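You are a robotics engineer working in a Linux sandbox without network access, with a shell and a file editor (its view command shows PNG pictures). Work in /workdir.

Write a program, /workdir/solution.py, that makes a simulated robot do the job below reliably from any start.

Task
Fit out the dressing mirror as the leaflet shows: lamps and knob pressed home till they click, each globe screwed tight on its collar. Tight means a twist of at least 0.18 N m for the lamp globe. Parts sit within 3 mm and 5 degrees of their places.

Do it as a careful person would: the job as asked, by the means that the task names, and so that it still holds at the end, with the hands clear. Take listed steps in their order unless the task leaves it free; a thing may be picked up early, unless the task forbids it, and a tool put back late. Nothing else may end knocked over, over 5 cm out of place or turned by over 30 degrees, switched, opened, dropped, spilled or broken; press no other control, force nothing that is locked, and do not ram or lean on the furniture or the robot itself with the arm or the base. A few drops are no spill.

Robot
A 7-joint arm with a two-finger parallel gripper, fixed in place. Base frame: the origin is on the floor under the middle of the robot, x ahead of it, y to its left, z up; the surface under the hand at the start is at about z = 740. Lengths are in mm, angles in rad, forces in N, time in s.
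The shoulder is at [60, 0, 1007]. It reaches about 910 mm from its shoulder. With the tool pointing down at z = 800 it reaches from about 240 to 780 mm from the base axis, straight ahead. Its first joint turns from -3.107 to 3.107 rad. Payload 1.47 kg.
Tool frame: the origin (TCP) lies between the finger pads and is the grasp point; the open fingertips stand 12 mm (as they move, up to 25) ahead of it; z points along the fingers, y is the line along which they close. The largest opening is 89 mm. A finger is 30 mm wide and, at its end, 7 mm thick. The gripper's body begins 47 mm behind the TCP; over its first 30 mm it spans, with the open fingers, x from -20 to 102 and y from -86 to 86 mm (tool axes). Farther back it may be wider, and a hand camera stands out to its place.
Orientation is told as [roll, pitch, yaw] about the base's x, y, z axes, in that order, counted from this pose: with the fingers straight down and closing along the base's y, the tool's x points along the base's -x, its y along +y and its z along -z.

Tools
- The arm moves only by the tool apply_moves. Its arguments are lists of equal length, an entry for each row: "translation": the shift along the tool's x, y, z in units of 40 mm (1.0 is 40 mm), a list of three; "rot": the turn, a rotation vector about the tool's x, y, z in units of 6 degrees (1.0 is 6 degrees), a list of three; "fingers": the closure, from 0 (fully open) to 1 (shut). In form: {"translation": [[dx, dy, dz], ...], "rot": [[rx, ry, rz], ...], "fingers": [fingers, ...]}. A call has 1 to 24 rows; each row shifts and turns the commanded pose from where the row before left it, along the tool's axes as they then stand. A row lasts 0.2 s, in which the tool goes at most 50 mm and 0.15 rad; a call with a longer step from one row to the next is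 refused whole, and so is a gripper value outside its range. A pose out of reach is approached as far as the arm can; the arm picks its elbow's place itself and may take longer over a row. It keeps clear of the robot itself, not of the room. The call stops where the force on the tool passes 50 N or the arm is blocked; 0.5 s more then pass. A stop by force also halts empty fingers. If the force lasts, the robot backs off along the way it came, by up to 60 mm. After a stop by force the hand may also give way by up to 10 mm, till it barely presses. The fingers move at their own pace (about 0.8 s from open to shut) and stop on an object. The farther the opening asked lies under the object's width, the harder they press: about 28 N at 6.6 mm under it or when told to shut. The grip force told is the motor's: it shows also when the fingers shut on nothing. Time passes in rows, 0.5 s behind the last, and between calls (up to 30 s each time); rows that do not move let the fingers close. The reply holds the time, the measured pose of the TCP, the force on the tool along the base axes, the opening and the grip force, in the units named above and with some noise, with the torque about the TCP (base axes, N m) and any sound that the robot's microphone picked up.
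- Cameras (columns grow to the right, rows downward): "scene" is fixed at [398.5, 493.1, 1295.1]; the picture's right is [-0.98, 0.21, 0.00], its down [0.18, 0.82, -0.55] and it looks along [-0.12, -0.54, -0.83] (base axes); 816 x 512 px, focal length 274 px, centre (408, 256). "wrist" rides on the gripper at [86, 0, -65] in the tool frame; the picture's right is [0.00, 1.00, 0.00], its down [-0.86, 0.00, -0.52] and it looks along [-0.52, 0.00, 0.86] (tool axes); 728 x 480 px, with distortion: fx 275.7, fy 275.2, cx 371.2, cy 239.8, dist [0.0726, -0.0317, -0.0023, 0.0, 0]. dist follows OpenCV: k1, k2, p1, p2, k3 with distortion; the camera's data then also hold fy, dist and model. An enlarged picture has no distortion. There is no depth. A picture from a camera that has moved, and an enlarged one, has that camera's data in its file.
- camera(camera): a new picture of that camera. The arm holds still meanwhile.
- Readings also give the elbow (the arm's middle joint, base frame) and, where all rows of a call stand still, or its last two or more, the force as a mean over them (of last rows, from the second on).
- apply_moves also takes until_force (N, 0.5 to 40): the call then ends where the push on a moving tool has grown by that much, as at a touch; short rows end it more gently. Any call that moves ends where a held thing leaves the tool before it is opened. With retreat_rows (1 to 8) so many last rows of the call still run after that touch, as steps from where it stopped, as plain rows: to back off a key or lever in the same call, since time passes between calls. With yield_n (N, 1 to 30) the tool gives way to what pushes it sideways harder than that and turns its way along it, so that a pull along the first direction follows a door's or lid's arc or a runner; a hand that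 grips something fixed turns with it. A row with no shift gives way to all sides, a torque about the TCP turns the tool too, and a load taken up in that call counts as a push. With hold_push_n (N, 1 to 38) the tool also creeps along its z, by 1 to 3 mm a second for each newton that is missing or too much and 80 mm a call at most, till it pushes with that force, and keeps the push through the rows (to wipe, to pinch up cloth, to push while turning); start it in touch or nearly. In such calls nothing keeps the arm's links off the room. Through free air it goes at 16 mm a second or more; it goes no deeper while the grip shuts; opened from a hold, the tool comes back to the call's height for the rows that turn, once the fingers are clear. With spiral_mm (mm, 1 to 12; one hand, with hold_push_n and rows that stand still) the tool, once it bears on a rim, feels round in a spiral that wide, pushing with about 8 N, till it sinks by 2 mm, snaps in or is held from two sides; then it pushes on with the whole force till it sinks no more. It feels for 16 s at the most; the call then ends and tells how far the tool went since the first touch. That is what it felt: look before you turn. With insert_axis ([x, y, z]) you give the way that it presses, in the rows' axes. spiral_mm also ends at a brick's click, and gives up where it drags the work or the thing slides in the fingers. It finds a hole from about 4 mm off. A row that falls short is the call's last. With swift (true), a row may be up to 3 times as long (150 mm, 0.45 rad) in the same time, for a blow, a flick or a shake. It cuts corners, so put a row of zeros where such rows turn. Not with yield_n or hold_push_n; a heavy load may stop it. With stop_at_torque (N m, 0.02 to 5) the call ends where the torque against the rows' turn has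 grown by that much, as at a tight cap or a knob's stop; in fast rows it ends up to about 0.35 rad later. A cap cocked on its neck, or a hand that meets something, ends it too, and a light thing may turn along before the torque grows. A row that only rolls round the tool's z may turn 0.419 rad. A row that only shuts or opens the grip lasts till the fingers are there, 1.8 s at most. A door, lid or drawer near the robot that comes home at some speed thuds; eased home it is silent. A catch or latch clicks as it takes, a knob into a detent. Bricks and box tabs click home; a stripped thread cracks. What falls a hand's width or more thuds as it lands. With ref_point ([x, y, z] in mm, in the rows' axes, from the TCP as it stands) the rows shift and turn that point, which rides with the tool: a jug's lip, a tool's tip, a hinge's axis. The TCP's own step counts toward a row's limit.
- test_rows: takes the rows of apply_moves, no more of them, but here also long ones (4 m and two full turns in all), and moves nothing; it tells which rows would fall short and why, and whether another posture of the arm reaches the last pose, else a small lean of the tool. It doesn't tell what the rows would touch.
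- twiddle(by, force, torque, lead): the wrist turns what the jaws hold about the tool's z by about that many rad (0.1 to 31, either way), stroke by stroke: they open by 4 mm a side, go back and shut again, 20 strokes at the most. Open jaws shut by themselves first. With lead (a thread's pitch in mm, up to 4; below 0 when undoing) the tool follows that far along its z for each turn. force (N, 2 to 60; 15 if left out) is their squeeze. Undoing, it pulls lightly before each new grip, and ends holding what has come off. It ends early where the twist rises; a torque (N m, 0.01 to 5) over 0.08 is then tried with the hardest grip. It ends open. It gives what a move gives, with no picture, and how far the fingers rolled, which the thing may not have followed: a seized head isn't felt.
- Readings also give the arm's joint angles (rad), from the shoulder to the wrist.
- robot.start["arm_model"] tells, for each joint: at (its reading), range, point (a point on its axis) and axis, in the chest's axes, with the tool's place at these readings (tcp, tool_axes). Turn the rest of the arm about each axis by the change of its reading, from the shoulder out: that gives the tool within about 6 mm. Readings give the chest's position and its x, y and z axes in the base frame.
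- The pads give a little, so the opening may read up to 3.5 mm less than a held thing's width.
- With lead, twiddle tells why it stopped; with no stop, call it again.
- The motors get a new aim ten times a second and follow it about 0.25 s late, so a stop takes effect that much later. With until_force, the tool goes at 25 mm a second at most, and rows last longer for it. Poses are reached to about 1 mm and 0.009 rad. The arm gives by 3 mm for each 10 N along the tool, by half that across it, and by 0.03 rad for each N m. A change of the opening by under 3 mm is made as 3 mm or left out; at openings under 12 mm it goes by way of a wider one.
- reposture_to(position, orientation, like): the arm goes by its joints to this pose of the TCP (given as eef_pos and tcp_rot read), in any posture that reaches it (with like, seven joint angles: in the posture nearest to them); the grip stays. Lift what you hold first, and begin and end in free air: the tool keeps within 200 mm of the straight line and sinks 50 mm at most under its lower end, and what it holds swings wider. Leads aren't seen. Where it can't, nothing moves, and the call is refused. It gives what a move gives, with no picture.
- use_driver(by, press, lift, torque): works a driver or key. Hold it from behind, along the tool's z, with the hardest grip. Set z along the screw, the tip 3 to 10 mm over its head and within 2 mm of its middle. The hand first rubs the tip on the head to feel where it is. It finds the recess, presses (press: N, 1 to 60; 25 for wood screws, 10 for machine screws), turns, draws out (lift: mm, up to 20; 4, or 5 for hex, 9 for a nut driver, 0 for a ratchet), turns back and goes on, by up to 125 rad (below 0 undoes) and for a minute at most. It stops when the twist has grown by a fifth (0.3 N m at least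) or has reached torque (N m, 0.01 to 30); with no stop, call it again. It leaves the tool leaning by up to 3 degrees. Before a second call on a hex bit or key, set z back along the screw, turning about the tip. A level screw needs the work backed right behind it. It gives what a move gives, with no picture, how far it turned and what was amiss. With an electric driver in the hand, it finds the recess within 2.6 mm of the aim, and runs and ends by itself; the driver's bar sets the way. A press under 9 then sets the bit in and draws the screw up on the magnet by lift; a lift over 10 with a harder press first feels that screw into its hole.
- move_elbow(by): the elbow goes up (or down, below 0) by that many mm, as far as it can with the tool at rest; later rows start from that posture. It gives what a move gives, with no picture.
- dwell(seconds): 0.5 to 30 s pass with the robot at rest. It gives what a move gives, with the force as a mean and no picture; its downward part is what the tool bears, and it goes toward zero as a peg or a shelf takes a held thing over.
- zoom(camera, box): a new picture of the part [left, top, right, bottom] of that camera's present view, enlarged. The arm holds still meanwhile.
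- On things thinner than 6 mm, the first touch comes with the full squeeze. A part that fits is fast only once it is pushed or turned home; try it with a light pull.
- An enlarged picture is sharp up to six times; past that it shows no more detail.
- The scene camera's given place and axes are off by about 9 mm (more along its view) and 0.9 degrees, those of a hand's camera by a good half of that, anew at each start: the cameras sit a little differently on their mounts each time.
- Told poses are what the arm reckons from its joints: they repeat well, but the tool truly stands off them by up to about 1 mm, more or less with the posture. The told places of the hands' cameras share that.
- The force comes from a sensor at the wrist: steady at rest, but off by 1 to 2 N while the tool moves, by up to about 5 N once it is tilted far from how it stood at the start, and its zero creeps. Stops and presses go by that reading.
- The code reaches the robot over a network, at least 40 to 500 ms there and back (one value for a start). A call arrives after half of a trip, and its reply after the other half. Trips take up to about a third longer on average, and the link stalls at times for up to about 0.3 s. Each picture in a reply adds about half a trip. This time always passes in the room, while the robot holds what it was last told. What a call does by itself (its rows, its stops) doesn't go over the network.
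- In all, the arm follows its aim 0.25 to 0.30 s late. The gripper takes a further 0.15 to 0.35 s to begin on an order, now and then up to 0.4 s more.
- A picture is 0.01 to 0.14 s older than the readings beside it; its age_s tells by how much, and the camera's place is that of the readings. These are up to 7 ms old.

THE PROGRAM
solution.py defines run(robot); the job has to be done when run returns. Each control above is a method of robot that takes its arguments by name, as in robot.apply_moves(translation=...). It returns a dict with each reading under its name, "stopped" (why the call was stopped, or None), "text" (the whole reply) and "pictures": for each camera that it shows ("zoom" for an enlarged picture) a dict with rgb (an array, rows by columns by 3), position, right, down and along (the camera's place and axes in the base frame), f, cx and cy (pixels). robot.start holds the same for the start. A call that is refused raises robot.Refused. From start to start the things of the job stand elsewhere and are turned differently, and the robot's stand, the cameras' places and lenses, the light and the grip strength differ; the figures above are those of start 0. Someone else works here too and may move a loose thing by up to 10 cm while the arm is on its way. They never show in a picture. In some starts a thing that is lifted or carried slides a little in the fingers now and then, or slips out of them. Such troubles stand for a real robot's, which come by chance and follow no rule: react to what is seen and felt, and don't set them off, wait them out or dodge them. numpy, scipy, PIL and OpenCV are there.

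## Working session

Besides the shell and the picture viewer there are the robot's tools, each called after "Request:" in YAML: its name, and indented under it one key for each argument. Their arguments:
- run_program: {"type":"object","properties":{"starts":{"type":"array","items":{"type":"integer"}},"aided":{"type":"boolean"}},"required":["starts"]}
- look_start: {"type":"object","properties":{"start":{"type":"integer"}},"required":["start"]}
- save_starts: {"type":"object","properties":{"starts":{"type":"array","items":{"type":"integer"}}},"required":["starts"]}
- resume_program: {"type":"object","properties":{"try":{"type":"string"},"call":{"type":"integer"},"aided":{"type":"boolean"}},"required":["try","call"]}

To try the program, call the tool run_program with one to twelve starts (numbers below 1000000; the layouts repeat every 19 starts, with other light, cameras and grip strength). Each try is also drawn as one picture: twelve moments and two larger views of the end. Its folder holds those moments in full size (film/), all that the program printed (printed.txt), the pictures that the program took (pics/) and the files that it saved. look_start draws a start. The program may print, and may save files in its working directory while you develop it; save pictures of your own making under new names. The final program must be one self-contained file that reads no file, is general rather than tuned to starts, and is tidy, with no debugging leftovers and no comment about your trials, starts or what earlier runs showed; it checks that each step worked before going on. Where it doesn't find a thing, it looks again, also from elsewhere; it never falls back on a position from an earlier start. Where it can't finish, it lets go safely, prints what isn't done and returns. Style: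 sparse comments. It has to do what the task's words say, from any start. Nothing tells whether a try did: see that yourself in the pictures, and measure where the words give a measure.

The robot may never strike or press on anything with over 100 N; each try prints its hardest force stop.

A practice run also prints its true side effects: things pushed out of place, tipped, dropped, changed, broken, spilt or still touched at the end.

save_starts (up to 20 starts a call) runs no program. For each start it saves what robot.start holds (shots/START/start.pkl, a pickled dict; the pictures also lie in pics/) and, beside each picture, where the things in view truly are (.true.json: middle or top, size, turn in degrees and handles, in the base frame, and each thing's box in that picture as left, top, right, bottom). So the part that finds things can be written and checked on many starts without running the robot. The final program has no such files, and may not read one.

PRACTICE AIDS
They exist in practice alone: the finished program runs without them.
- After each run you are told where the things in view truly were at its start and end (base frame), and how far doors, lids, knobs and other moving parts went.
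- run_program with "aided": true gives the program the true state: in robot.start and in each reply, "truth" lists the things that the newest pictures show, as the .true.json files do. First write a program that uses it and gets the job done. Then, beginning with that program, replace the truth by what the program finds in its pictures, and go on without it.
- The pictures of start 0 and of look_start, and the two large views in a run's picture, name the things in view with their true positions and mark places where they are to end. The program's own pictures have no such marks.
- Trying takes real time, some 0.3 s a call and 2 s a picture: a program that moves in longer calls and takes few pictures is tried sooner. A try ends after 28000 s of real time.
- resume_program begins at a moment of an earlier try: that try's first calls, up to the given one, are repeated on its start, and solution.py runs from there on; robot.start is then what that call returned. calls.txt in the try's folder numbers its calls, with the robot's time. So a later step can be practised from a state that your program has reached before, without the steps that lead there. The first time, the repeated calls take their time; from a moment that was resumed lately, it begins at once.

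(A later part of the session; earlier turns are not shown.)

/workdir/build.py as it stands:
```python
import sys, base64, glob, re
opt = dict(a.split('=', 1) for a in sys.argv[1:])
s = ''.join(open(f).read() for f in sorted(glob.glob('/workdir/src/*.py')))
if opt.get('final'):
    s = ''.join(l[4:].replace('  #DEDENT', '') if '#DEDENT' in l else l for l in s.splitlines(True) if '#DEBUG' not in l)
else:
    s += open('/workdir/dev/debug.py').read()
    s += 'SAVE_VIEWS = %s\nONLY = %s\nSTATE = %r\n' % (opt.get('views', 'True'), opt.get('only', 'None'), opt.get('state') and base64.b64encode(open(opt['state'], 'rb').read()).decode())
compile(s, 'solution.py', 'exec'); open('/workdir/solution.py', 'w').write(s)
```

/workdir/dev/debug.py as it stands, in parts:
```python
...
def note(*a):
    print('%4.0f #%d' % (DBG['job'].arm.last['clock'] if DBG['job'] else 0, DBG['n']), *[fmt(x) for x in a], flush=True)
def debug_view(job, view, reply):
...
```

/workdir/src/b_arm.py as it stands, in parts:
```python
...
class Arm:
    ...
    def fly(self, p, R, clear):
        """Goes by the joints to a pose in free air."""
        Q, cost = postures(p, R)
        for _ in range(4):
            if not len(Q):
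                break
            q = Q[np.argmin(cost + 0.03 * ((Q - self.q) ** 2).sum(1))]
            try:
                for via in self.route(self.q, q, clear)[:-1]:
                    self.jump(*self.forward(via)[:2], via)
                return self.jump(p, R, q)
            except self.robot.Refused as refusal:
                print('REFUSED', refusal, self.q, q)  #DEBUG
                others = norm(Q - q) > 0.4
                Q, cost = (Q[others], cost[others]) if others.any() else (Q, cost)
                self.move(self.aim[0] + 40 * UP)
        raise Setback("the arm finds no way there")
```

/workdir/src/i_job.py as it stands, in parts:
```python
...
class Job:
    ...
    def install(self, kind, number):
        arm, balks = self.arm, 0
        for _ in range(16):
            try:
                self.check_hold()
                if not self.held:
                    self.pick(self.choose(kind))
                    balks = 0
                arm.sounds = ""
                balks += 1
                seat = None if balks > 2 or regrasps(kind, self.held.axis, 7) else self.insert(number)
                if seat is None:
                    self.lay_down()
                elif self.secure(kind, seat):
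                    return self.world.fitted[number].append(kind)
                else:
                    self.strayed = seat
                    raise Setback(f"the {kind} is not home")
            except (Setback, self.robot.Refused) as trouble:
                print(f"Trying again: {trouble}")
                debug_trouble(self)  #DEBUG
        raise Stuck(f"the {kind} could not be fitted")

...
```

Request:
run_program:
  starts: [0,5,12]
  aided: true

```text
start 0: the program crashed; ended at 5 s after 3 calls; force stops 0; side effects: none; picture: runs/020_start0/film.png
truly, at the start (base frame, mm): mirror frame middle [575.0, 165.0, 763.0], turned -90.0 degrees; lamp collar middle [531.0, 562.0, 750.0], turned 56.0 degrees; lamp collar middle [515.0, 455.0, 752.0], turned -90.0 degrees; lamp collar middle [493.0, 379.0, 752.0], turned -168.0 degrees; lamp collar middle [447.0, 523.0, 752.0], turned -90.0 degrees; lamp collar middle [447.0, 455.0, 752.0], turned -90.0 degrees; lamp collar middle [402.0, 393.0, 749.0], turned -53.0 degrees; warm lamp capsule middle [713.0, 407.0, 748.0], turned 31.0 degrees; lamp globe middle [406.0, -33.0, 773.0], turned 178.0 degrees; daylight lamp capsule middle [691.0, 338.0, 748.0], turned -69.0 degrees; lamp globe middle [472.0, -307.0, 764.0], turned 75.0 degrees; warm lamp capsule middle [694.0, 405.0, 748.0], turned -148.0 degrees; lamp globe middle [505.0, -59.0, 773.0], turned -88.0 degrees; warm lamp capsule middle [419.0, 338.0, 748.0], turned 69.0 degrees; lamp globe middle [510.0, -183.0, 773.0], turned -88.0 degrees; daylight lamp capsule middle [540.0, 507.0, 756.0], turned 172.0 degrees
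truly, at the end (base frame, mm): mirror frame middle [575.0, 165.0, 763.0], turned -90.0 degrees; lamp collar middle [531.0, 562.0, 750.0], turned 56.0 degrees; lamp collar middle [515.0, 455.0, 752.0], turned -90.0 degrees; lamp collar middle [493.0, 379.0, 752.0], turned -168.0 degrees; lamp collar middle [447.0, 523.0, 752.0], turned -90.0 degrees; lamp collar middle [447.0, 455.0, 752.0], turned -90.0 degrees; lamp collar middle [402.0, 393.0, 749.0], turned -53.0 degrees; warm lamp capsule middle [713.0, 407.0, 748.0], turned 31.0 degrees; lamp globe middle [406.0, -33.0, 773.0], turned 178.0 degrees; daylight lamp capsule middle [691.0, 338.0, 748.0], turned -69.0 degrees; lamp globe middle [472.0, -307.0, 764.0], turned 75.0 degrees; warm lamp capsule middle [694.0, 405.0, 748.0], turned -148.0 degrees; lamp globe middle [505.0, -59.0, 773.0], turned -88.0 degrees; warm lamp capsule middle [419.0, 338.0, 748.0], turned 69.0 degrees; lamp globe middle [510.0, -183.0, 773.0], turned -88.0 degrees; daylight lamp capsule middle [540.0, 507.0, 756.0], turned 172.0 degrees
   5 #0 end real 8
Traceback (most recent call last):
  File "solution.py", line 1525, in run
    job.get_bearings()  #DEDENT
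    ~~~~~~~~~~~~~~~~^^
  File "solution.py", line 1215, in get_bearings
    views = self.find_frame()
  File "solution.py", line 1192, in find_frame
    for view in self.look(place, 310, 170):
                ~~~~~~~~~^^^^^^^^^^^^^^^^^
  File "solution.py", line 1168, in look
    return [self.snap((p, size))]
            ~~~~~~~~~^^^^^^^^^^^
  File "solution.py", line 1149, in snap
    view = View(arm.read(reply)["pictures"]["zoom"], arm.mount)
                ~~~~~~~~^^^^^^^
  File "solution.py", line 147, in read
    self.p = np.array(reply["eef_pos"], float) - self.mount[6] * UP
                      ~~~~~^^^^^^^^^^^
KeyError: 'eef_pos'

start 5: the program crashed; ended at 4 s after 3 calls; force stops 0; side effects: none; picture: runs/020_start5/film.png
truly, at the start (base frame, mm): mirror frame middle [553.0, 62.0, 763.0], turned -90.0 degrees; lamp collar middle [478.0, 450.0, 752.0], turned -137.0 degrees; lamp collar middle [531.0, 256.0, 752.0], turned -53.0 degrees; lamp collar middle [465.0, 287.0, 752.0], turned -90.0 degrees; lamp collar middle [389.0, 441.0, 752.0], turned 158.0 degrees; lamp collar middle [397.0, 355.0, 752.0], turned -90.0 degrees; lamp collar middle [351.0, 296.0, 749.0], turned -157.0 degrees; warm lamp capsule middle [612.0, 447.0, 756.0], turned 174.0 degrees; lamp globe middle [405.0, -136.0, 773.0], turned 110.0 degrees; daylight lamp capsule middle [675.0, 426.0, 748.0], turned 1.0 degrees; lamp globe middle [369.0, -283.0, 773.0], turned -106.0 degrees; warm lamp capsule middle [680.0, 257.0, 748.0], turned -36.0 degrees; lamp globe middle [490.0, -163.0, 773.0], turned -90.0 degrees; warm lamp capsule middle [349.0, 393.0, 751.0], turned 132.0 degrees; lamp globe middle [480.0, -454.0, 763.0], turned 12.0 degrees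; daylight lamp capsule middle [530.0, 420.0, 768.0], turned -90.0 degrees
truly, at the end (base frame, mm): mirror frame middle [553.0, 62.0, 763.0], turned -90.0 degrees; lamp collar middle [478.0, 450.0, 752.0], turned -137.0 degrees; lamp collar middle [531.0, 256.0, 752.0], turned -53.0 degrees; lamp collar middle [465.0, 287.0, 752.0], turned -90.0 degrees; lamp collar middle [389.0, 441.0, 752.0], turned 158.0 degrees; lamp collar middle [397.0, 355.0, 752.0], turned -90.0 degrees; lamp collar middle [351.0, 296.0, 749.0], turned -157.0 degrees; warm lamp capsule middle [612.0, 447.0, 756.0], turned 174.0 degrees; lamp globe middle [405.0, -136.0, 773.0], turned 110.0 degrees; daylight lamp capsule middle [675.0, 426.0, 748.0], turned 1.0 degrees; lamp globe middle [369.0, -283.0, 773.0], turned -106.0 degrees; warm lamp capsule middle [680.0, 257.0, 748.0], turned -36.0 degrees; lamp globe middle [490.0, -163.0, 773.0], turned -90.0 degrees; warm lamp capsule middle [349.0, 393.0, 751.0], turned 132.0 degrees; lamp globe middle [480.0, -454.0, 763.0], turned 12.0 degrees; daylight lamp capsule middle [530.0, 420.0, 768.0], turned -90.0 degrees
   4 #0 end real 8
Traceback (most recent call last):
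  File "solution.py", line 1525, in run
    job.get_bearings()  #DEDENT
    ~~~~~~~~~~~~~~~~^^
  File "solution.py", line 1215, in get_bearings
    views = self.find_frame()
  File "solution.py", line 1192, in find_frame
    for view in self.look(place, 310, 170):
                ~~~~~~~~~^^^^^^^^^^^^^^^^^
  File "solution.py", line 1168, in look
    return [self.snap((p, size))]
            ~~~~~~~~~^^^^^^^^^^^
  File "solution.py", line 1149, in snap
    view = View(arm.read(reply)["pictures"]["zoom"], arm.mount)
                ~~~~~~~~^^^^^^^
  File "solution.py", line 147, in read
    self.p = np.array(reply["eef_pos"], float) - self.mount[6] * UP
                      ~~~~~^^^^^^^^^^^
KeyError: 'eef_pos'

start 12: the program crashed; ended at 4 s after 3 calls; force stops 0; side effects: none; picture: runs/020_start12/film.png
truly, at the start (base frame, mm): mirror frame middle [465.0, 402.0, 763.0], turned -38.0 degrees; lamp collar middle [171.0, 628.0, 752.0], turned -45.0 degrees; lamp collar middle [219.0, 580.0, 752.0], turned -45.0 degrees; lamp collar middle [185.0, 707.0, 749.0], turned 73.0 degrees; lamp collar middle [123.0, 580.0, 752.0], turned -45.0 degrees; lamp collar middle [171.0, 532.0, 752.0], turned -45.0 degrees; lamp collar middle [219.0, 484.0, 752.0], turned -45.0 degrees; warm lamp capsule middle [406.0, 682.0, 748.0], turned -79.0 degrees; lamp globe middle [518.0, 158.0, 773.0], turned -49.0 degrees; daylight lamp capsule middle [304.0, 725.0, 751.0], turned 90.0 degrees; lamp globe middle [633.0, 86.0, 773.0], turned -45.0 degrees; warm lamp capsule middle [290.0, 775.0, 748.0], turned -116.0 degrees; lamp globe middle [603.0, 231.0, 773.0], turned -45.0 degrees; warm lamp capsule middle [360.0, 531.0, 748.0], turned -54.0 degrees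; lamp globe middle [691.0, 144.0, 773.0], turned -45.0 degrees; daylight lamp capsule middle [356.0, 598.0, 756.0], turned 93.0 degrees
truly, at the end (base frame, mm): mirror frame middle [465.0, 402.0, 763.0], turned -38.0 degrees; lamp collar middle [171.0, 628.0, 752.0], turned -45.0 degrees; lamp collar middle [219.0, 580.0, 752.0], turned -45.0 degrees; lamp collar middle [185.0, 707.0, 749.0], turned 73.0 degrees; lamp collar middle [123.0, 580.0, 752.0], turned -45.0 degrees; lamp collar middle [171.0, 532.0, 752.0], turned -45.0 degrees; lamp collar middle [219.0, 484.0, 752.0], turned -45.0 degrees; warm lamp capsule middle [406.0, 682.0, 748.0], turned -79.0 degrees; lamp globe middle [518.0, 158.0, 773.0], turned -49.0 degrees; daylight lamp capsule middle [304.0, 725.0, 751.0], turned 90.0 degrees; lamp globe middle [633.0, 86.0, 773.0], turned -45.0 degrees; warm lamp capsule middle [290.0, 775.0, 748.0], turned -116.0 degrees; lamp globe middle [603.0, 231.0, 773.0], turned -45.0 degrees; warm lamp capsule middle [360.0, 531.0, 748.0], turned -54.0 degrees; lamp globe middle [691.0, 144.0, 773.0], turned -45.0 degrees; daylight lamp capsule middle [356.0, 598.0, 756.0], turned 93.0 degrees
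   4 #0 end real 5
Traceback (most recent call last):
  File "solution.py", line 1525, in run
    job.get_bearings()  #DEDENT
    ~~~~~~~~~~~~~~~~^^
  File "solution.py", line 1215, in get_bearings
    views = self.find_frame()
  File "solution.py", line 1192, in find_frame
    for view in self.look(place, 310, 170):
                ~~~~~~~~~^^^^^^^^^^^^^^^^^
  File "solution.py", line 1168, in look
    return [self.snap((p, size))]
            ~~~~~~~~~^^^^^^^^^^^
  File "solution.py", line 1149, in snap
    view = View(arm.read(reply)["pictures"]["zoom"], arm.mount)
                ~~~~~~~~^^^^^^^
  File "solution.py", line 147, in read
    self.p = np.array(reply["eef_pos"], float) - self.mount[6] * UP
                      ~~~~~^^^^^^^^^^^
KeyError: 'eef_pos'
```

```bash
cd /workdir; sed -i 's/View(arm.read(reply)\["pictures"\]\["zoom"\], arm.mount)/View(reply["pictures"]["zoom"], arm.mount)/' src/i_job.py
sed -i 's/                print(f"Trying again: {trouble}")/                note("TROUBLE", trouble)  #DEBUG\n                pass/' src/i_job.py
sed -i "s/\*\[fmt(x) for x in a\], flush=True)/*[fmt(x) for x in a], file=open('log.txt', 'a'), flush=True)/" dev/debug.py
sed -i "s/print('REFUSED', refusal, self.q, q)/note('REFUSED', refusal, self.q, q)/" src/b_arm.py
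python3 build.py "only=[('collar',0),('collar',3),('knob',6)]"; wc -l solution.py
```

```text
1598 solution.py
```

Request:
run_program:
  starts: [0]
  aided: true

```text
start 0: the program ran to its end; ended at 265 s after 132 calls; force stops 0; side effects: none; picture: runs/021_start0/film.png
truly, at the start (base frame, mm): mirror frame middle [575.0, 165.0, 763.0], turned -90.0 degrees; lamp collar middle [531.0, 562.0, 750.0], turned 56.0 degrees; lamp collar middle [515.0, 455.0, 752.0], turned -90.0 degrees; lamp collar middle [493.0, 379.0, 752.0], turned -168.0 degrees; lamp collar middle [447.0, 523.0, 752.0], turned -90.0 degrees; lamp collar middle [447.0, 455.0, 752.0], turned -90.0 degrees; lamp collar middle [402.0, 393.0, 749.0], turned -53.0 degrees; warm lamp capsule middle [713.0, 407.0, 748.0], turned 31.0 degrees; lamp globe middle [406.0, -33.0, 773.0], turned 178.0 degrees; daylight lamp capsule middle [691.0, 338.0, 748.0], turned -69.0 degrees; lamp globe middle [472.0, -307.0, 764.0], turned 75.0 degrees; warm lamp capsule middle [694.0, 405.0, 748.0], turned -148.0 degrees; lamp globe middle [505.0, -59.0, 773.0], turned -88.0 degrees; warm lamp capsule middle [419.0, 338.0, 748.0], turned 69.0 degrees; lamp globe middle [510.0, -183.0, 773.0], turned -88.0 degrees; daylight lamp capsule middle [540.0, 507.0, 756.0], turned 172.0 degrees
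truly, at the end (base frame, mm): mirror frame middle [575.0, 165.0, 763.0], turned -90.0 degrees; lamp collar middle [531.0, 562.0, 750.0], turned 56.0 degrees; lamp collar middle [515.0, 455.0, 752.0], turned -90.0 degrees; lamp collar middle [655.0, 281.0, 772.0], turned 36.0 degrees; lamp collar middle [447.0, 523.0, 752.0], turned -90.0 degrees; lamp collar middle [447.0, 455.0, 752.0], turned -90.0 degrees; lamp collar middle [494.0, 50.0, 772.0], turned -82.0 degrees; warm lamp capsule middle [713.0, 407.0, 748.0], turned 31.0 degrees; lamp globe middle [406.0, -33.0, 773.0], turned 178.0 degrees; daylight lamp capsule middle [691.0, 338.0, 748.0], turned -69.0 degrees; lamp globe middle [472.0, -307.0, 764.0], turned 74.0 degrees; warm lamp capsule middle [694.0, 405.0, 748.0], turned -148.0 degrees; lamp globe middle [505.0, -59.0, 773.0], turned -88.0 degrees; warm lamp capsule middle [419.0, 338.0, 748.0], turned 69.0 degrees; lamp globe middle [510.0, -183.0, 773.0], turned -88.0 degrees; daylight lamp capsule middle [540.0, 507.0, 756.0], turned 172.0 degrees
Not done: collar on socket 2, collar on socket 3, collar on socket 5, collar on socket 6, warm on socket 1, warm on socket 2, warm on socket 3, warm on socket 4, daylight on socket 5, daylight on socket 6, globe on socket 1, globe on socket 2, globe on socket 3, globe on socket 4, globe on socket 5, globe on socket 6
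```

```bash
cd /workdir; ls; ls runs; cat runs/021_start0/log.txt | cut -c1-220 | head -120; wc -l src/*
```

```text
build.py
crops.py
dev
my
old
pics
runs
sheet.py
shots
solution.py
src
start0
t0.py
t1.py
t2.py
t3.py
t4.py
t5.py
t6.py
t7.py
002_start1
003_start0
004_start0
005_start0
006_start0
007_start0
008_start0
009_start0
010_start0
011_start0
012_start0
013_start0
014_start0
015_start0
016_start0
017_start0
018_start0
018_start2
018_start5
018_start9
019_start12
019_start13
019_start16
019_start4
019_start5
019_start9
020_start0
020_start12
020_start5
021_start0
  44 #13 frame [575.1 165.  768. ] -0.03 [ 0.2  4.4  7.4 -0.   2.3  0.4  0.3] 28 [0.3 0.6 1.1]
  63 #17 frame [575.2 164.9 768. ] -0.03 [ 1.4  4.   7.4 -0.2  1.7  0.2  0.1] 34 [0.4 0.7 1.2]
  63 #17 stock + globe(471,-306,763 t158 1.48) warm(712,405,748 t90 1.28) warm(694,403,748 t90 1.17) globe(505,-58,773 t0 1.17) warm(575,338,747 t89 1.17) warm(419,338,748 t90 1.15) daylight(540,506,755 t90 1.09) globe(5
  63 #17 ===== collar 0 real 134
 104 #19 hover collar[402.8 392.6 748.7] t15 1.10 1.20 (array([ 0.8, -0.4, -0.3]), 15)
 104 #19 grasp collar [402.8 392.6 748.7] 14.94 cost 1.90 pitch -2.94 39.77 46.77 [-5.  -0.  17.7]
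 111 #19 shut 40.00 [-0.30 0.20 0.50]
 117 #20 held [-0.1  0.9  0.4] 12.24 12.49 -0.19 [1.05 1.05 0.55 0.55]
 117 #20 seat [-0. -0. -0.] 0.32
 125 #20 insert collar 0 room 12.77 depth 12.72 off [-0.4  0.1] [0.40 0.30 0.10] 
 128 #21 inspect collar 0.69 -2.00
 128 #21 ===== collar 1 real 211
 128 #21 ===== collar 2 real 211
 128 #21 ===== collar 3 real 211
 144 #23 hover collar[493.  378.8 752.4] t1 1.02 0.89 (array([ 0. , -0.2,  0.4]), 0)
 144 #23 grasp collar [493.  378.8 752.4] 1.20 cost 2.41 pitch 1.09 39.77 49.77 [-0.6 -0.  21.5]
 152 #23 shut 40.00 [0.00 0.50 0.00]
 157 #24 held [ 0.4 -0.7  0.8] -0.00 1.06 -0.51 [1.03 1.03 0.44 0.34]
 157 #24 seat [ 0.5 -0.2 -0.2] 0.52
 166 #24 insert collar 3 room 18.00 depth 18.24 off [0.3 0.4] [0.00 0.50 -0.20] 
 168 #25 inspect collar 0.84 0.00
 168 #25 ===== collar 4 real 272
 168 #25 ===== collar 5 real 272
 168 #25 ===== warm 0 real 272
 168 #25 ===== warm 1 real 272
 168 #25 ===== warm 2 real 272
 168 #25 ===== warm 3 real 272
 168 #25 ===== daylight 4 real 272
 168 #25 ===== daylight 5 real 272
 168 #25 ===== globe 0 real 272
 168 #25 ===== globe 1 real 272
 168 #25 ===== globe 2 real 272
 168 #25 ===== globe 3 real 272
 168 #25 ===== globe 4 real 272
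 168 #25 ===== globe 5 real 272
 168 #25 ===== knob 6 real 272
 181 #27 hover knob[ 508.4 -119.8  756.9] t0 1.23 1.18
 181 #27 grasp knob [ 508.4 -119.8  756.9] 0.41 cost 1.44 pitch -0.00 26.00 36.00 [-0.5 -0.  17.5]
 188 #27 shut 25.10 [-0.50 0.20 0.50]
 195 #29 held [-0.6  0.3  0.3] 0.12 0.07 -0.11 [0.95 0.95 0.63 0.77]
 195 #29 seat [ 0.6 -0.3  0. ] 0.53
 201 #29 insert knob 6 room 11.00 depth 2.85 off [ 0.1 -0.1] [-0.10 0.00 0.00] 
 206 #31 held [-0.2 -0.1 -0.2] 0.07 0.13 -0.02 [0.97 0.97 0.79 0.66]
 206 #31 seat [ 0.3 -0.2  0.4] 0.54
 212 #31 insert knob 6 room 11.00 depth 2.23 off [0.3 0. ] [-0.30 0.00 -0.20] 
 217 #33 held [0.5 0.3 0.3] 0.13 0.59 -0.00 [0.97 0.97 0.78 0.63]
 217 #33 seat [ 0.4  0.2 -0.1] 0.55
 224 #33 insert knob 6 room 11.00 depth 1.72 off [ 0.4 -0.3] [0.10 -0.30 0.10] 
 228 #35 held [-0.6 -0.3 -0.2] 0.59 0.83 0.11 [0.97 0.97 0.78 0.65]
 228 #35 seat [ 0.3 -0.1  0.3] 0.57
 235 #35 insert knob 6 room 11.00 depth 2.91 off [0.2 0.1] [-0.10 0.20 -0.20] 
 239 #37 held [0.6 0.2 0.1] 0.83 0.79 0.06 [0.95 0.95 0.80 0.64]
 239 #37 seat [ 0.4  0.1 -0.1] 0.56
 246 #37 insert knob 6 room 11.00 depth 10.53 off [ 0.6 -0.1] [2.90 -0.30 0.70] 
 249 #38 inspect knob 0.97 0.00
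 259 #38 press touch [0.3 0.6 0.1] stopped in row 12: the force on the tool changed by as much as was asked; the commanded pose now lies on the row's line, as far along as the tool got
 262 #38 press 28 [ 0.1  0.4 -1. ] [-0.90 0.10 1.10] stopped in row 12: the force on the tool changed by as much as was asked; the commanded pose now lies on the row's line, as far along as the tool got snap
 263 #39 inspect knob 1.13 -2.00
 263 #39 end real 414
   69 src/a_base.py
  163 src/b_arm.py
  102 src/c_view.py
   74 src/d_frame.py
  156 src/e_shape.py
  145 src/f_detect.py
  141 src/g_world.py
  239 src/h_plan.py
  446 src/i_job.py
 1535 total
```

```bash
cd /workdir; cat src/a_base.py src/b_arm.py src/c_view.py src/d_frame.py
```

```text
"""Fits out the dressing mirror: collars, warm lamps, daylight lamps, globes, knob."""
import copy
import math
from dataclasses import dataclass

import cv2
import numpy as np
from scipy.optimize import least_squares
from scipy.spatial.transform import Rotation

UP = np.array([0.0, 0.0, 1.0])
DEG = math.pi / 180
TABLE, BOARD, DECK, RIM = 740.0, 748.0, 768.0, 786.0


class Setback(Exception):
    """A step went wrong in a way that another attempt may mend."""


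def norm(v):
    return np.linalg.norm(v, axis=-1)


def unit(v):
    v = np.asarray(v, float)
    return v / (norm(v)[..., None] + 1e-12)


def turn(v):
    return cv2.Rodrigues(np.asarray(v, float))[0]


def rotvec(R):
    return Rotation.from_matrix(R).as_rotvec()


def flat(angle):
    return np.array([math.cos(angle), math.sin(angle), 0.0])


def heading(v):
    return math.atan2(v[1], v[0])


def wrap(angle):
    return (angle + math.pi) % math.tau - math.pi


def tilt(axis):
    return math.acos(np.clip(axis[2], -1, 1))


def leaning(angle, toward):
    return math.cos(angle) * UP + math.sin(angle) * flat(toward)


def basis(axis):
    x = unit(np.cross([0.31, 0.9, 0.3], axis))
    return np.stack([x, np.cross(axis, x), axis], 1)


def grid(*axes):
    return np.stack(np.meshgrid(*axes, indexing="ij"), -1).reshape(-1, len(axes)).astype(float)


def at_height(p, z):
    return np.array([p[0], p[1], z])


# ---------------------------------------------------------------- arm

DOWN = np.diag([-1.0, 1.0, -1.0])
SHOULDER = np.array([60.0, 0.0, 1007.0])
LIMITS = np.array([[-3.05, 3.05], [-2.02, 2.05], [-3.05, 3.05], [-0.05, 3.155],
                   [-3.05, 3.05], [-1.655, 3.1], [-3.05, 3.05]])
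WIDEST = 88.9


def bearing(p):
    return heading(p - SHOULDER)


def radius(p):
    return norm((p - SHOULDER)[..., :2])


def hand(side, pitch=0.0):
    """Tool axes with the camera toward the heading `side`, raised by `pitch`."""
    return turn([0, 0, side + math.pi]) @ DOWN @ turn([0, pitch, 0])


def tip(opening):
    """How far the fingertips stand ahead of the TCP."""
    return math.sqrt(55 ** 2 - (opening / 2 - 9) ** 2) - 30.04


def postures(p, R):
    """Elbow-up joint solutions for a tool pose, sampled over the last joint, best first."""
    q7 = np.tile(np.arange(-2.9, 2.91, 0.04), 2)
    branch = np.repeat([1, -1], len(q7) // 2)
    c7, s7, z = np.cos(q7)[:, None], np.sin(q7)[:, None], R[:, 2]
    axis6 = -s7 * R[:, 0] - c7 * R[:, 1]
    wrist = p + 76 * (s7 * R[:, 1] - c7 * R[:, 0]) - 247 * z - SHOULDER
    bend = (norm(wrist) ** 2 - 297.67 ** 2 - 351.16 ** 2) / (2 * 297.67 * 351.16)
    wrist = unit(wrist)
    q4 = 0.3998 + np.arccos(np.clip(bend, -1, 1))
    lift = np.arctan2(52.5 + 351.16 * np.sin(q4 - 0.2225), 293 + 351.16 * np.cos(q4 - 0.2225))
    along = (wrist * axis6).sum(1)
    across = axis6 - along[:, None] * wrist
    c = -along / np.tan(q4 - lift) / (norm(across) + 1e-9)
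    s = branch * np.sqrt(np.maximum(1 - c * c, 0))
    sag = c[:, None] * unit(across) + s[:, None] * np.cross(wrist, unit(across))
    cl, sl, c4, s4 = (f(a)[:, None] for a in (lift, q4) for f in (np.cos, np.sin))
    x3, y3, z3 = sl * wrist + cl * sag, np.cross(wrist, sag), cl * wrist - sl * sag
    x4, forearm = c4 * x3 - s4 * z3, s4 * x3 + c4 * z3
    q5 = np.arctan2(-(axis6 * x4).sum(1), (axis6 * y3).sum(1))
    q6 = np.arctan2(np.cross(axis6, forearm) @ z, forearm @ z)
    Q = np.vstack([np.stack([np.arctan2(k * z3[:, 1], k * z3[:, 0]), k * np.arccos(np.clip(z3[:, 2], -1, 1)),
                             np.arctan2(k * y3[:, 2], -k * x3[:, 2]), q4, q5, q6, q7], 1) for k in (1, -1)])
    swivel = np.tile(np.arccos(np.clip(-sag[:, 2] / norm(wrist[:, :2]), -1, 1)), 2)
    room = np.minimum(Q - LIMITS[:, 0], LIMITS[:, 1] - Q).min(1)
    cost = (2 * swivel ** 2 + 0.3 * Q[:, 2] ** 2 + 0.15 * Q[:, 4] ** 2 + 30 * np.maximum(0.5 - np.abs(Q[:, 5]), 0) ** 2
            + 20 * np.maximum(0.4 - room, 0) ** 2 + 14 * np.maximum(np.abs(Q[:, 3] - 1.7) - 0.75, 0) ** 2
            + 20 * np.maximum(-0.15 - Q[:, 1], 0) ** 2)
    ok = np.tile((np.abs(bend) < 1) & (np.abs(c) < 1), 2)
    ok &= (room > 0.12) & (swivel < 0.9) & (np.abs(Q[:, 2]) < 1.9) & (Q[:, 3] > 0.6) & (Q[:, 3] < 2.9)
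    order = np.argsort(cost[ok])
    return Q[ok][order], cost[ok][order]


class Arm:
    def __init__(self, robot):
        self.robot = robot
        start, model = robot.start, robot.start["arm_model"]
        axes, origin = np.array(start["chest axes"]).T, np.array(start["chest position"])
        self.rest = np.array(model["at"])
        self.pivots = np.array(model["point"]) @ axes.T + origin
        self.hinges = unit(np.array(model["axis"]) @ axes.T)
        self.tool = axes @ model["tcp"] + origin, turn(rotvec(axes @ np.array(model["tool_axes"]).T))
        self.mount = np.zeros(7)
        self.closure = 0.0
        self.sounds = ""
        self.read(start)
        self.aim = self.p, self.R

    def read(self, reply):
        self.p = np.array(reply["eef_pos"], float) - self.mount[6] * UP
        self.R = Rotation.from_euler("xyz", reply["tcp_rot"]).as_matrix() @ DOWN
        self.q = np.array(reply["joint angles"])
        self.width = reply["width"]
        self.last = reply  #DEBUG
        self.sounds += str(reply.get("heard") or "")
        return reply

    def forward(self, q):
        """Tool place, tool axes and the Jacobian (turns weighted as 100 mm per rad)."""
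        R, t, pivots, hinges = np.eye(3), np.zeros(3), np.empty((7, 3)), np.empty((7, 3))
        for i in range(7):
            pivots[i], hinges[i] = R @ self.pivots[i] + t, R @ self.hinges[i]
            R = R @ turn(self.hinges[i] * (q[i] - self.rest[i]))
            t = pivots[i] - R @ self.pivots[i]
        p = R @ self.tool[0] + t
        return p, R @ self.tool[1], np.vstack([np.cross(hinges, p - pivots).T, 100 * hinges.T])

    def move(self, p, R=None, opening=None, step=40.0, rest=0, **options):
        """Straight move of the commanded pose; tells whether it was stopped on the way."""
        p0, R0 = self.aim
        R = R0 if R is None else R
        if opening is not None:
            self.closure = float(np.clip(1 - opening / WIDEST, 0, 1))
        spin = rotvec(R0.T @ R)
        n = max(1, math.ceil(norm(p - p0) / step), math.ceil(norm(spin) / 0.13))
        shifts = [((R0 @ turn(spin * i / n)).T @ (p - p0) / n / 40).tolist() for i in range(n)] + [[0, 0, 0]] * rest
        spins = [(spin / n / (6 * DEG)).tolist()] * n + [[0, 0, 0]] * rest
        for i in range(0, n + rest, 24):
            rows = shifts[i:i + 24]
            reply = self.read(self.robot.apply_moves(
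                translation=rows, rot=spins[i:i + 24], fingers=[self.closure] * len(rows), **options))
            if reply["stopped"]:
                self.aim = self.p, self.R
                return True
        self.aim = (p, R) if options or norm(self.p - p) < 5 else (self.p, self.R)
        return False

    def grip(self, opening):
        self.move(self.aim[0], opening=opening)

    def route(self, start, end, clear, depth=0):
        """Postures to pass through so that the tool keeps near the straight line and `clear` holds."""
        shares = np.linspace(0, 1, 13)[:, None]
        poses = [self.forward(q)[:2] for q in start + shares * (end - start)]
        path = np.array([p for p, _ in poses])
        line = path[0] + shares * (path[-1] - path[0])
        free = all(clear(p, R) for p, R in poses[1:-1])
        if depth > 2 or (free and path[:, 2].min() > line[:, 2].min() - 25 and norm(path - line).max() < 130):
            return [end]
        q, (_, R), p = (start + end) / 2, poses[6], line[6] + (20 if free else 60) * UP
        p += max(0, 330 - radius(p)) * flat(bearing(p))
        for _ in range(30):
            p1, R1, J = self.forward(q)
            q = q + J.T @ np.linalg.solve(J @ J.T + 900 * np.eye(6), np.r_[p - p1, 100 * rotvec(R @ R1.T)])
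            q = np.clip(q, LIMITS[:, 0] + 0.1, LIMITS[:, 1] - 0.1)
        return self.route(start, q, clear, depth + 1) + self.route(q, end, clear, depth + 1)

    def jump(self, p, R, q):
        angles = Rotation.from_matrix(R @ DOWN).as_euler("xyz")
        told = p + self.mount[6] * UP
        reply = self.read(self.robot.reposture_to(position=told.tolist(), orientation=angles.tolist(), like=q.tolist()))
        if reply["stopped"]:
            self.aim = self.p, self.R
            raise Setback("the arm was stopped on its way")
        self.aim = p, R

    def fly(self, p, R, clear):
        """Goes by the joints to a pose in free air."""
        Q, cost = postures(p, R)
        for _ in range(4):
            if not len(Q):
                break
            q = Q[np.argmin(cost + 0.03 * ((Q - self.q) ** 2).sum(1))]
            try:
                for via in self.route(self.q, q, clear)[:-1]:
                    self.jump(*self.forward(via)[:2], via)
                return self.jump(p, R, q)
            except self.robot.Refused as refusal:
                note('REFUSED', refusal, self.q, q)  #DEBUG
                others = norm(Q - q) > 0.4
                Q, cost = (Q[others], cost[others]) if others.any() else (Q, cost)
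                self.move(self.aim[0] + 40 * UP)
        raise Setback("the arm finds no way there")


# ---------------------------------------------------------------- pictures

CAMERA = np.array([86.0, 0.0, -65.0])
CAMERA_AXES = np.array([[0, 1, 0], [-0.8567, 0, -0.5157], [-0.5157, 0, 0.8567]]).T
PICTURE, FOCAL = np.array([728.0, 480.0]), 276.0
SIGHT = 13 * DEG


def viewpoint(target, distance, side, lean):
    """Tool pose that shows `target` above the fingers, along a ray that leans toward `side`."""
    R = hand(side, lean + SIGHT)
    return target + distance * leaning(-lean, side) - R @ CAMERA, R


def sample(image, u):
    flat_u = u.reshape(-1, 2).astype(np.float32)
    count = len(flat_u)
    rows = np.vstack([flat_u, np.zeros((-count % 1024 or 1024, 2), np.float32)]).reshape(-1, 1024, 2)
    values = cv2.remap(image, rows, None, cv2.INTER_LINEAR, borderMode=cv2.BORDER_REPLICATE)
    return values.reshape(-1, *image.shape[2:])[:count].reshape(u.shape[:-1] + image.shape[2:])


def blur(image, sigma):
    return cv2.GaussianBlur(image, (0, 0), sigma)


class View:
    """A pinhole picture; `mount` corrects the camera's told place, its axes and the arm's told height."""

    def __init__(self, picture, mount=np.zeros(7)):
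        self.rgb, self.mount = picture["rgb"], mount
        self.size = np.array(self.rgb.shape[1::-1])
        self.place = np.array(picture["position"], float)
        self.axes = turn(rotvec(np.array([picture["right"], picture["down"], picture["along"]], float).T))
        self.f, self.centre = picture["f"], np.array([picture["cx"], picture["cy"]]) - 0.5
        self.log = blur(np.log(self.rgb.astype(np.float32) + 25), 0.7)
        self.blind = np.zeros(self.rgb.shape[:2], np.uint8)
        self.fields = {}

    @property
    def eye(self):
        return self.place + self.axes @ self.mount[:3] - self.mount[6] * UP

    def local(self, points):
        return (points - self.eye) @ (self.axes @ turn(self.mount[3:6] / 200))

    def pixels(self, points):
        X = self.local(points)
        return X[..., :2] / np.maximum(X[..., 2:], 1) * self.f + self.centre

    def scale(self, p):
        return self.f / max(self.local(p)[2], 1)

    def inside(self, u, margin=3):
        return ((u > margin) & (u < self.size - 1 - margin)).all(-1) & (sample(self.blind, u) == 0)

    def field(self, shrink=1):
        """Sharp edges as doubled-angle unit vectors, whatever their contrast."""
        if shrink not in self.fields:
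            image = cv2.resize(self.log, None, fx=1 / shrink, fy=1 / shrink, interpolation=cv2.INTER_AREA)
            gx, gy = cv2.Scharr(image, -1, 1, 0, scale=1 / 32), cv2.Scharr(image, -1, 0, 1, scale=1 / 32)
            xx, yy, xy = (blur((a * b).mean(2), 0.5) for a, b in ((gx, gx), (gy, gy), (gx, gy)))
            sharp = np.maximum((gx * (gx - blur(gx, 2)) + gy * (gy - blur(gy, 2))).mean(2), 0)
            floor = 6 * np.median(sharp) + 0.003 ** 2 + 0.25 * cv2.dilate(sharp, np.ones((5, 5)))
            share = 1.25 * sharp / (sharp + floor) / (xx + yy + 1e-9)
            self.fields[shrink] = np.dstack([xx - yy, 2 * xy]) * share[..., None]
        return self.fields[shrink]

    def ground(self, u, z):
        """Where the rays through pixels meet the height z."""
        u = (np.asarray(u, float) - self.centre) / self.f
        rays = np.concatenate([u, np.ones_like(u[..., :1])], -1) @ (self.axes @ turn(self.mount[3:6] / 200)).T
        return self.eye + rays * (z - self.eye[2]) / np.minimum(rays[..., 2:], -0.05)


class Sheet:
    """A square-celled map of a level plane."""

    def __init__(self, low, high, cell):
        self.low, self.cell = np.array(low[:2], float), cell
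        self.shape = tuple(np.ceil((np.array(high[:2]) - self.low) / cell).astype(int)[::-1])

    def cells(self, points):
        return (points[..., :2] - self.low) / self.cell

    def index(self, points):
        cells = np.clip(self.cells(points) + 0.5, 0, np.array(self.shape[::-1]) - 1).astype(int)
        return cells[..., 1], cells[..., 0]

    def point(self, cell, z):
        return np.r_[self.low + np.array(cell) * self.cell, z]

    def points(self, z):
        rows, columns = np.indices(self.shape)
        return np.dstack([self.low[0] + columns * self.cell, self.low[1] + rows * self.cell, np.full(self.shape, z)])

    def unfold(self, view, z):
        """The picture laid onto the plane at height z, and where it covers it."""
        u = view.pixels(self.points(z))
        return sample(view.log, u), view.inside(u)


# ---------------------------------------------------------------- the frame

SEATS = np.array([[-80, -115], [-80, 115], [80, -115], [80, 115], [0, -115], [0, 115], [-94.5, 0]])
SHAFT, SHAFT_TOP = 6, 780.0
SEATED = {"collar": 772.0, "warm": 792.5, "daylight": 792.5, "globe": 801.5, "knob": 778.0}


@dataclass
class Slab:
    """A level rectangle, given by the middle of its top; the frame's own x points away from the knob."""
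    centre: np.ndarray
    yaw: float
    half: tuple = (120, 150)

    def point(self, xy, z):
        return at_height(self.centre + turn(self.yaw * UP)[:, :2] @ xy, z)

    def covers(self, points, margin=0.0):
        own = (points - self.centre) @ turn(self.yaw * UP)[:, :2]
        return (np.abs(own) < np.add(self.half, margin)).all(-1)


def spot_frame(view, yaws=np.arange(0, 360, 3) * DEG):
    """Rough pose of the pink border round the glass, and how clearly it shows."""
    sheet = Sheet((-100, -900), (1100, 900), 5)
    image, seen = sheet.unfold(view, DECK)
    pink = image @ [1, -1.8, 0.8]
    if seen.sum() < 3000:
        return None, 0
    pink = np.where(seen, np.clip((pink - np.median(pink[seen]) - 0.1) * 15, -1, 1), 0).astype(np.float32)
    offsets = Sheet((-220, -220), (221, 221), 5).points(0)
    best = None, 0
    for yaw in yaws:
        x, y, _ = np.moveaxis(offsets @ turn(yaw * UP), -1, 0)
        border = (np.abs(x) < 120) & (np.abs(y) < 150) & ~((np.abs(x - 20) < 87) & (np.abs(y) < 77))
        rest = (np.abs(x) < 140) & (np.abs(y) < 170) & ~border
        match = cv2.filter2D(pink, -1, (border / border.sum() - rest / rest.sum()) / 2, borderType=cv2.BORDER_CONSTANT)
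        _, top, _, cell = cv2.minMaxLoc(match)
        if top > best[1]:
            best = Slab(sheet.point(cell, DECK), wrap(yaw)), top
    return best


def sight_sockets(views, frame, marks, reach):
    """For every socket that shows near its expected place: the view, its place on the frame and its pixel."""
    sightings = []
    for view in views:
        for xy, (shape, z) in zip(SEATS[:SHAFT], marks):
            p = frame.point(xy, z)
            for _, p in scan(view, shape, p, UP, reach) if shows(view, p, 20) else []:
                p, _ = fit([view], shape, p, UP, height=1e3, reaches=(1.5, 0.8, 0.5))
                if support([view], shape, p, UP) > 0.3:
                    sightings.append((view, xy, z, view.pixels(p)))
    return sightings


def adjust(frame, sightings, mount=None):
    """Fits the frame, and the camera's mount if one is given, to sightings; also gives their misses in mm."""
    def posed(x):
        if mount is not None:
            mount[:] = x[3:]
        return Slab(at_height(x, DECK), x[2] / 100)

    def misses(x):
        slab = posed(x)
        return np.array([(view.pixels(slab.point(xy, z)) - u) / view.scale(slab.point(xy, z))
                         for view, xy, z, u in sightings])

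    x = np.r_[frame.centre[:2], 100 * frame.yaw, [] if mount is None else mount]
    for scale in (3, 0.5):
        x = least_squares(lambda x: np.r_[misses(x).ravel(), 0.05 * x[3:]], x, loss="cauchy", f_scale=scale).x
    return posed(x), norm(misses(x))
```

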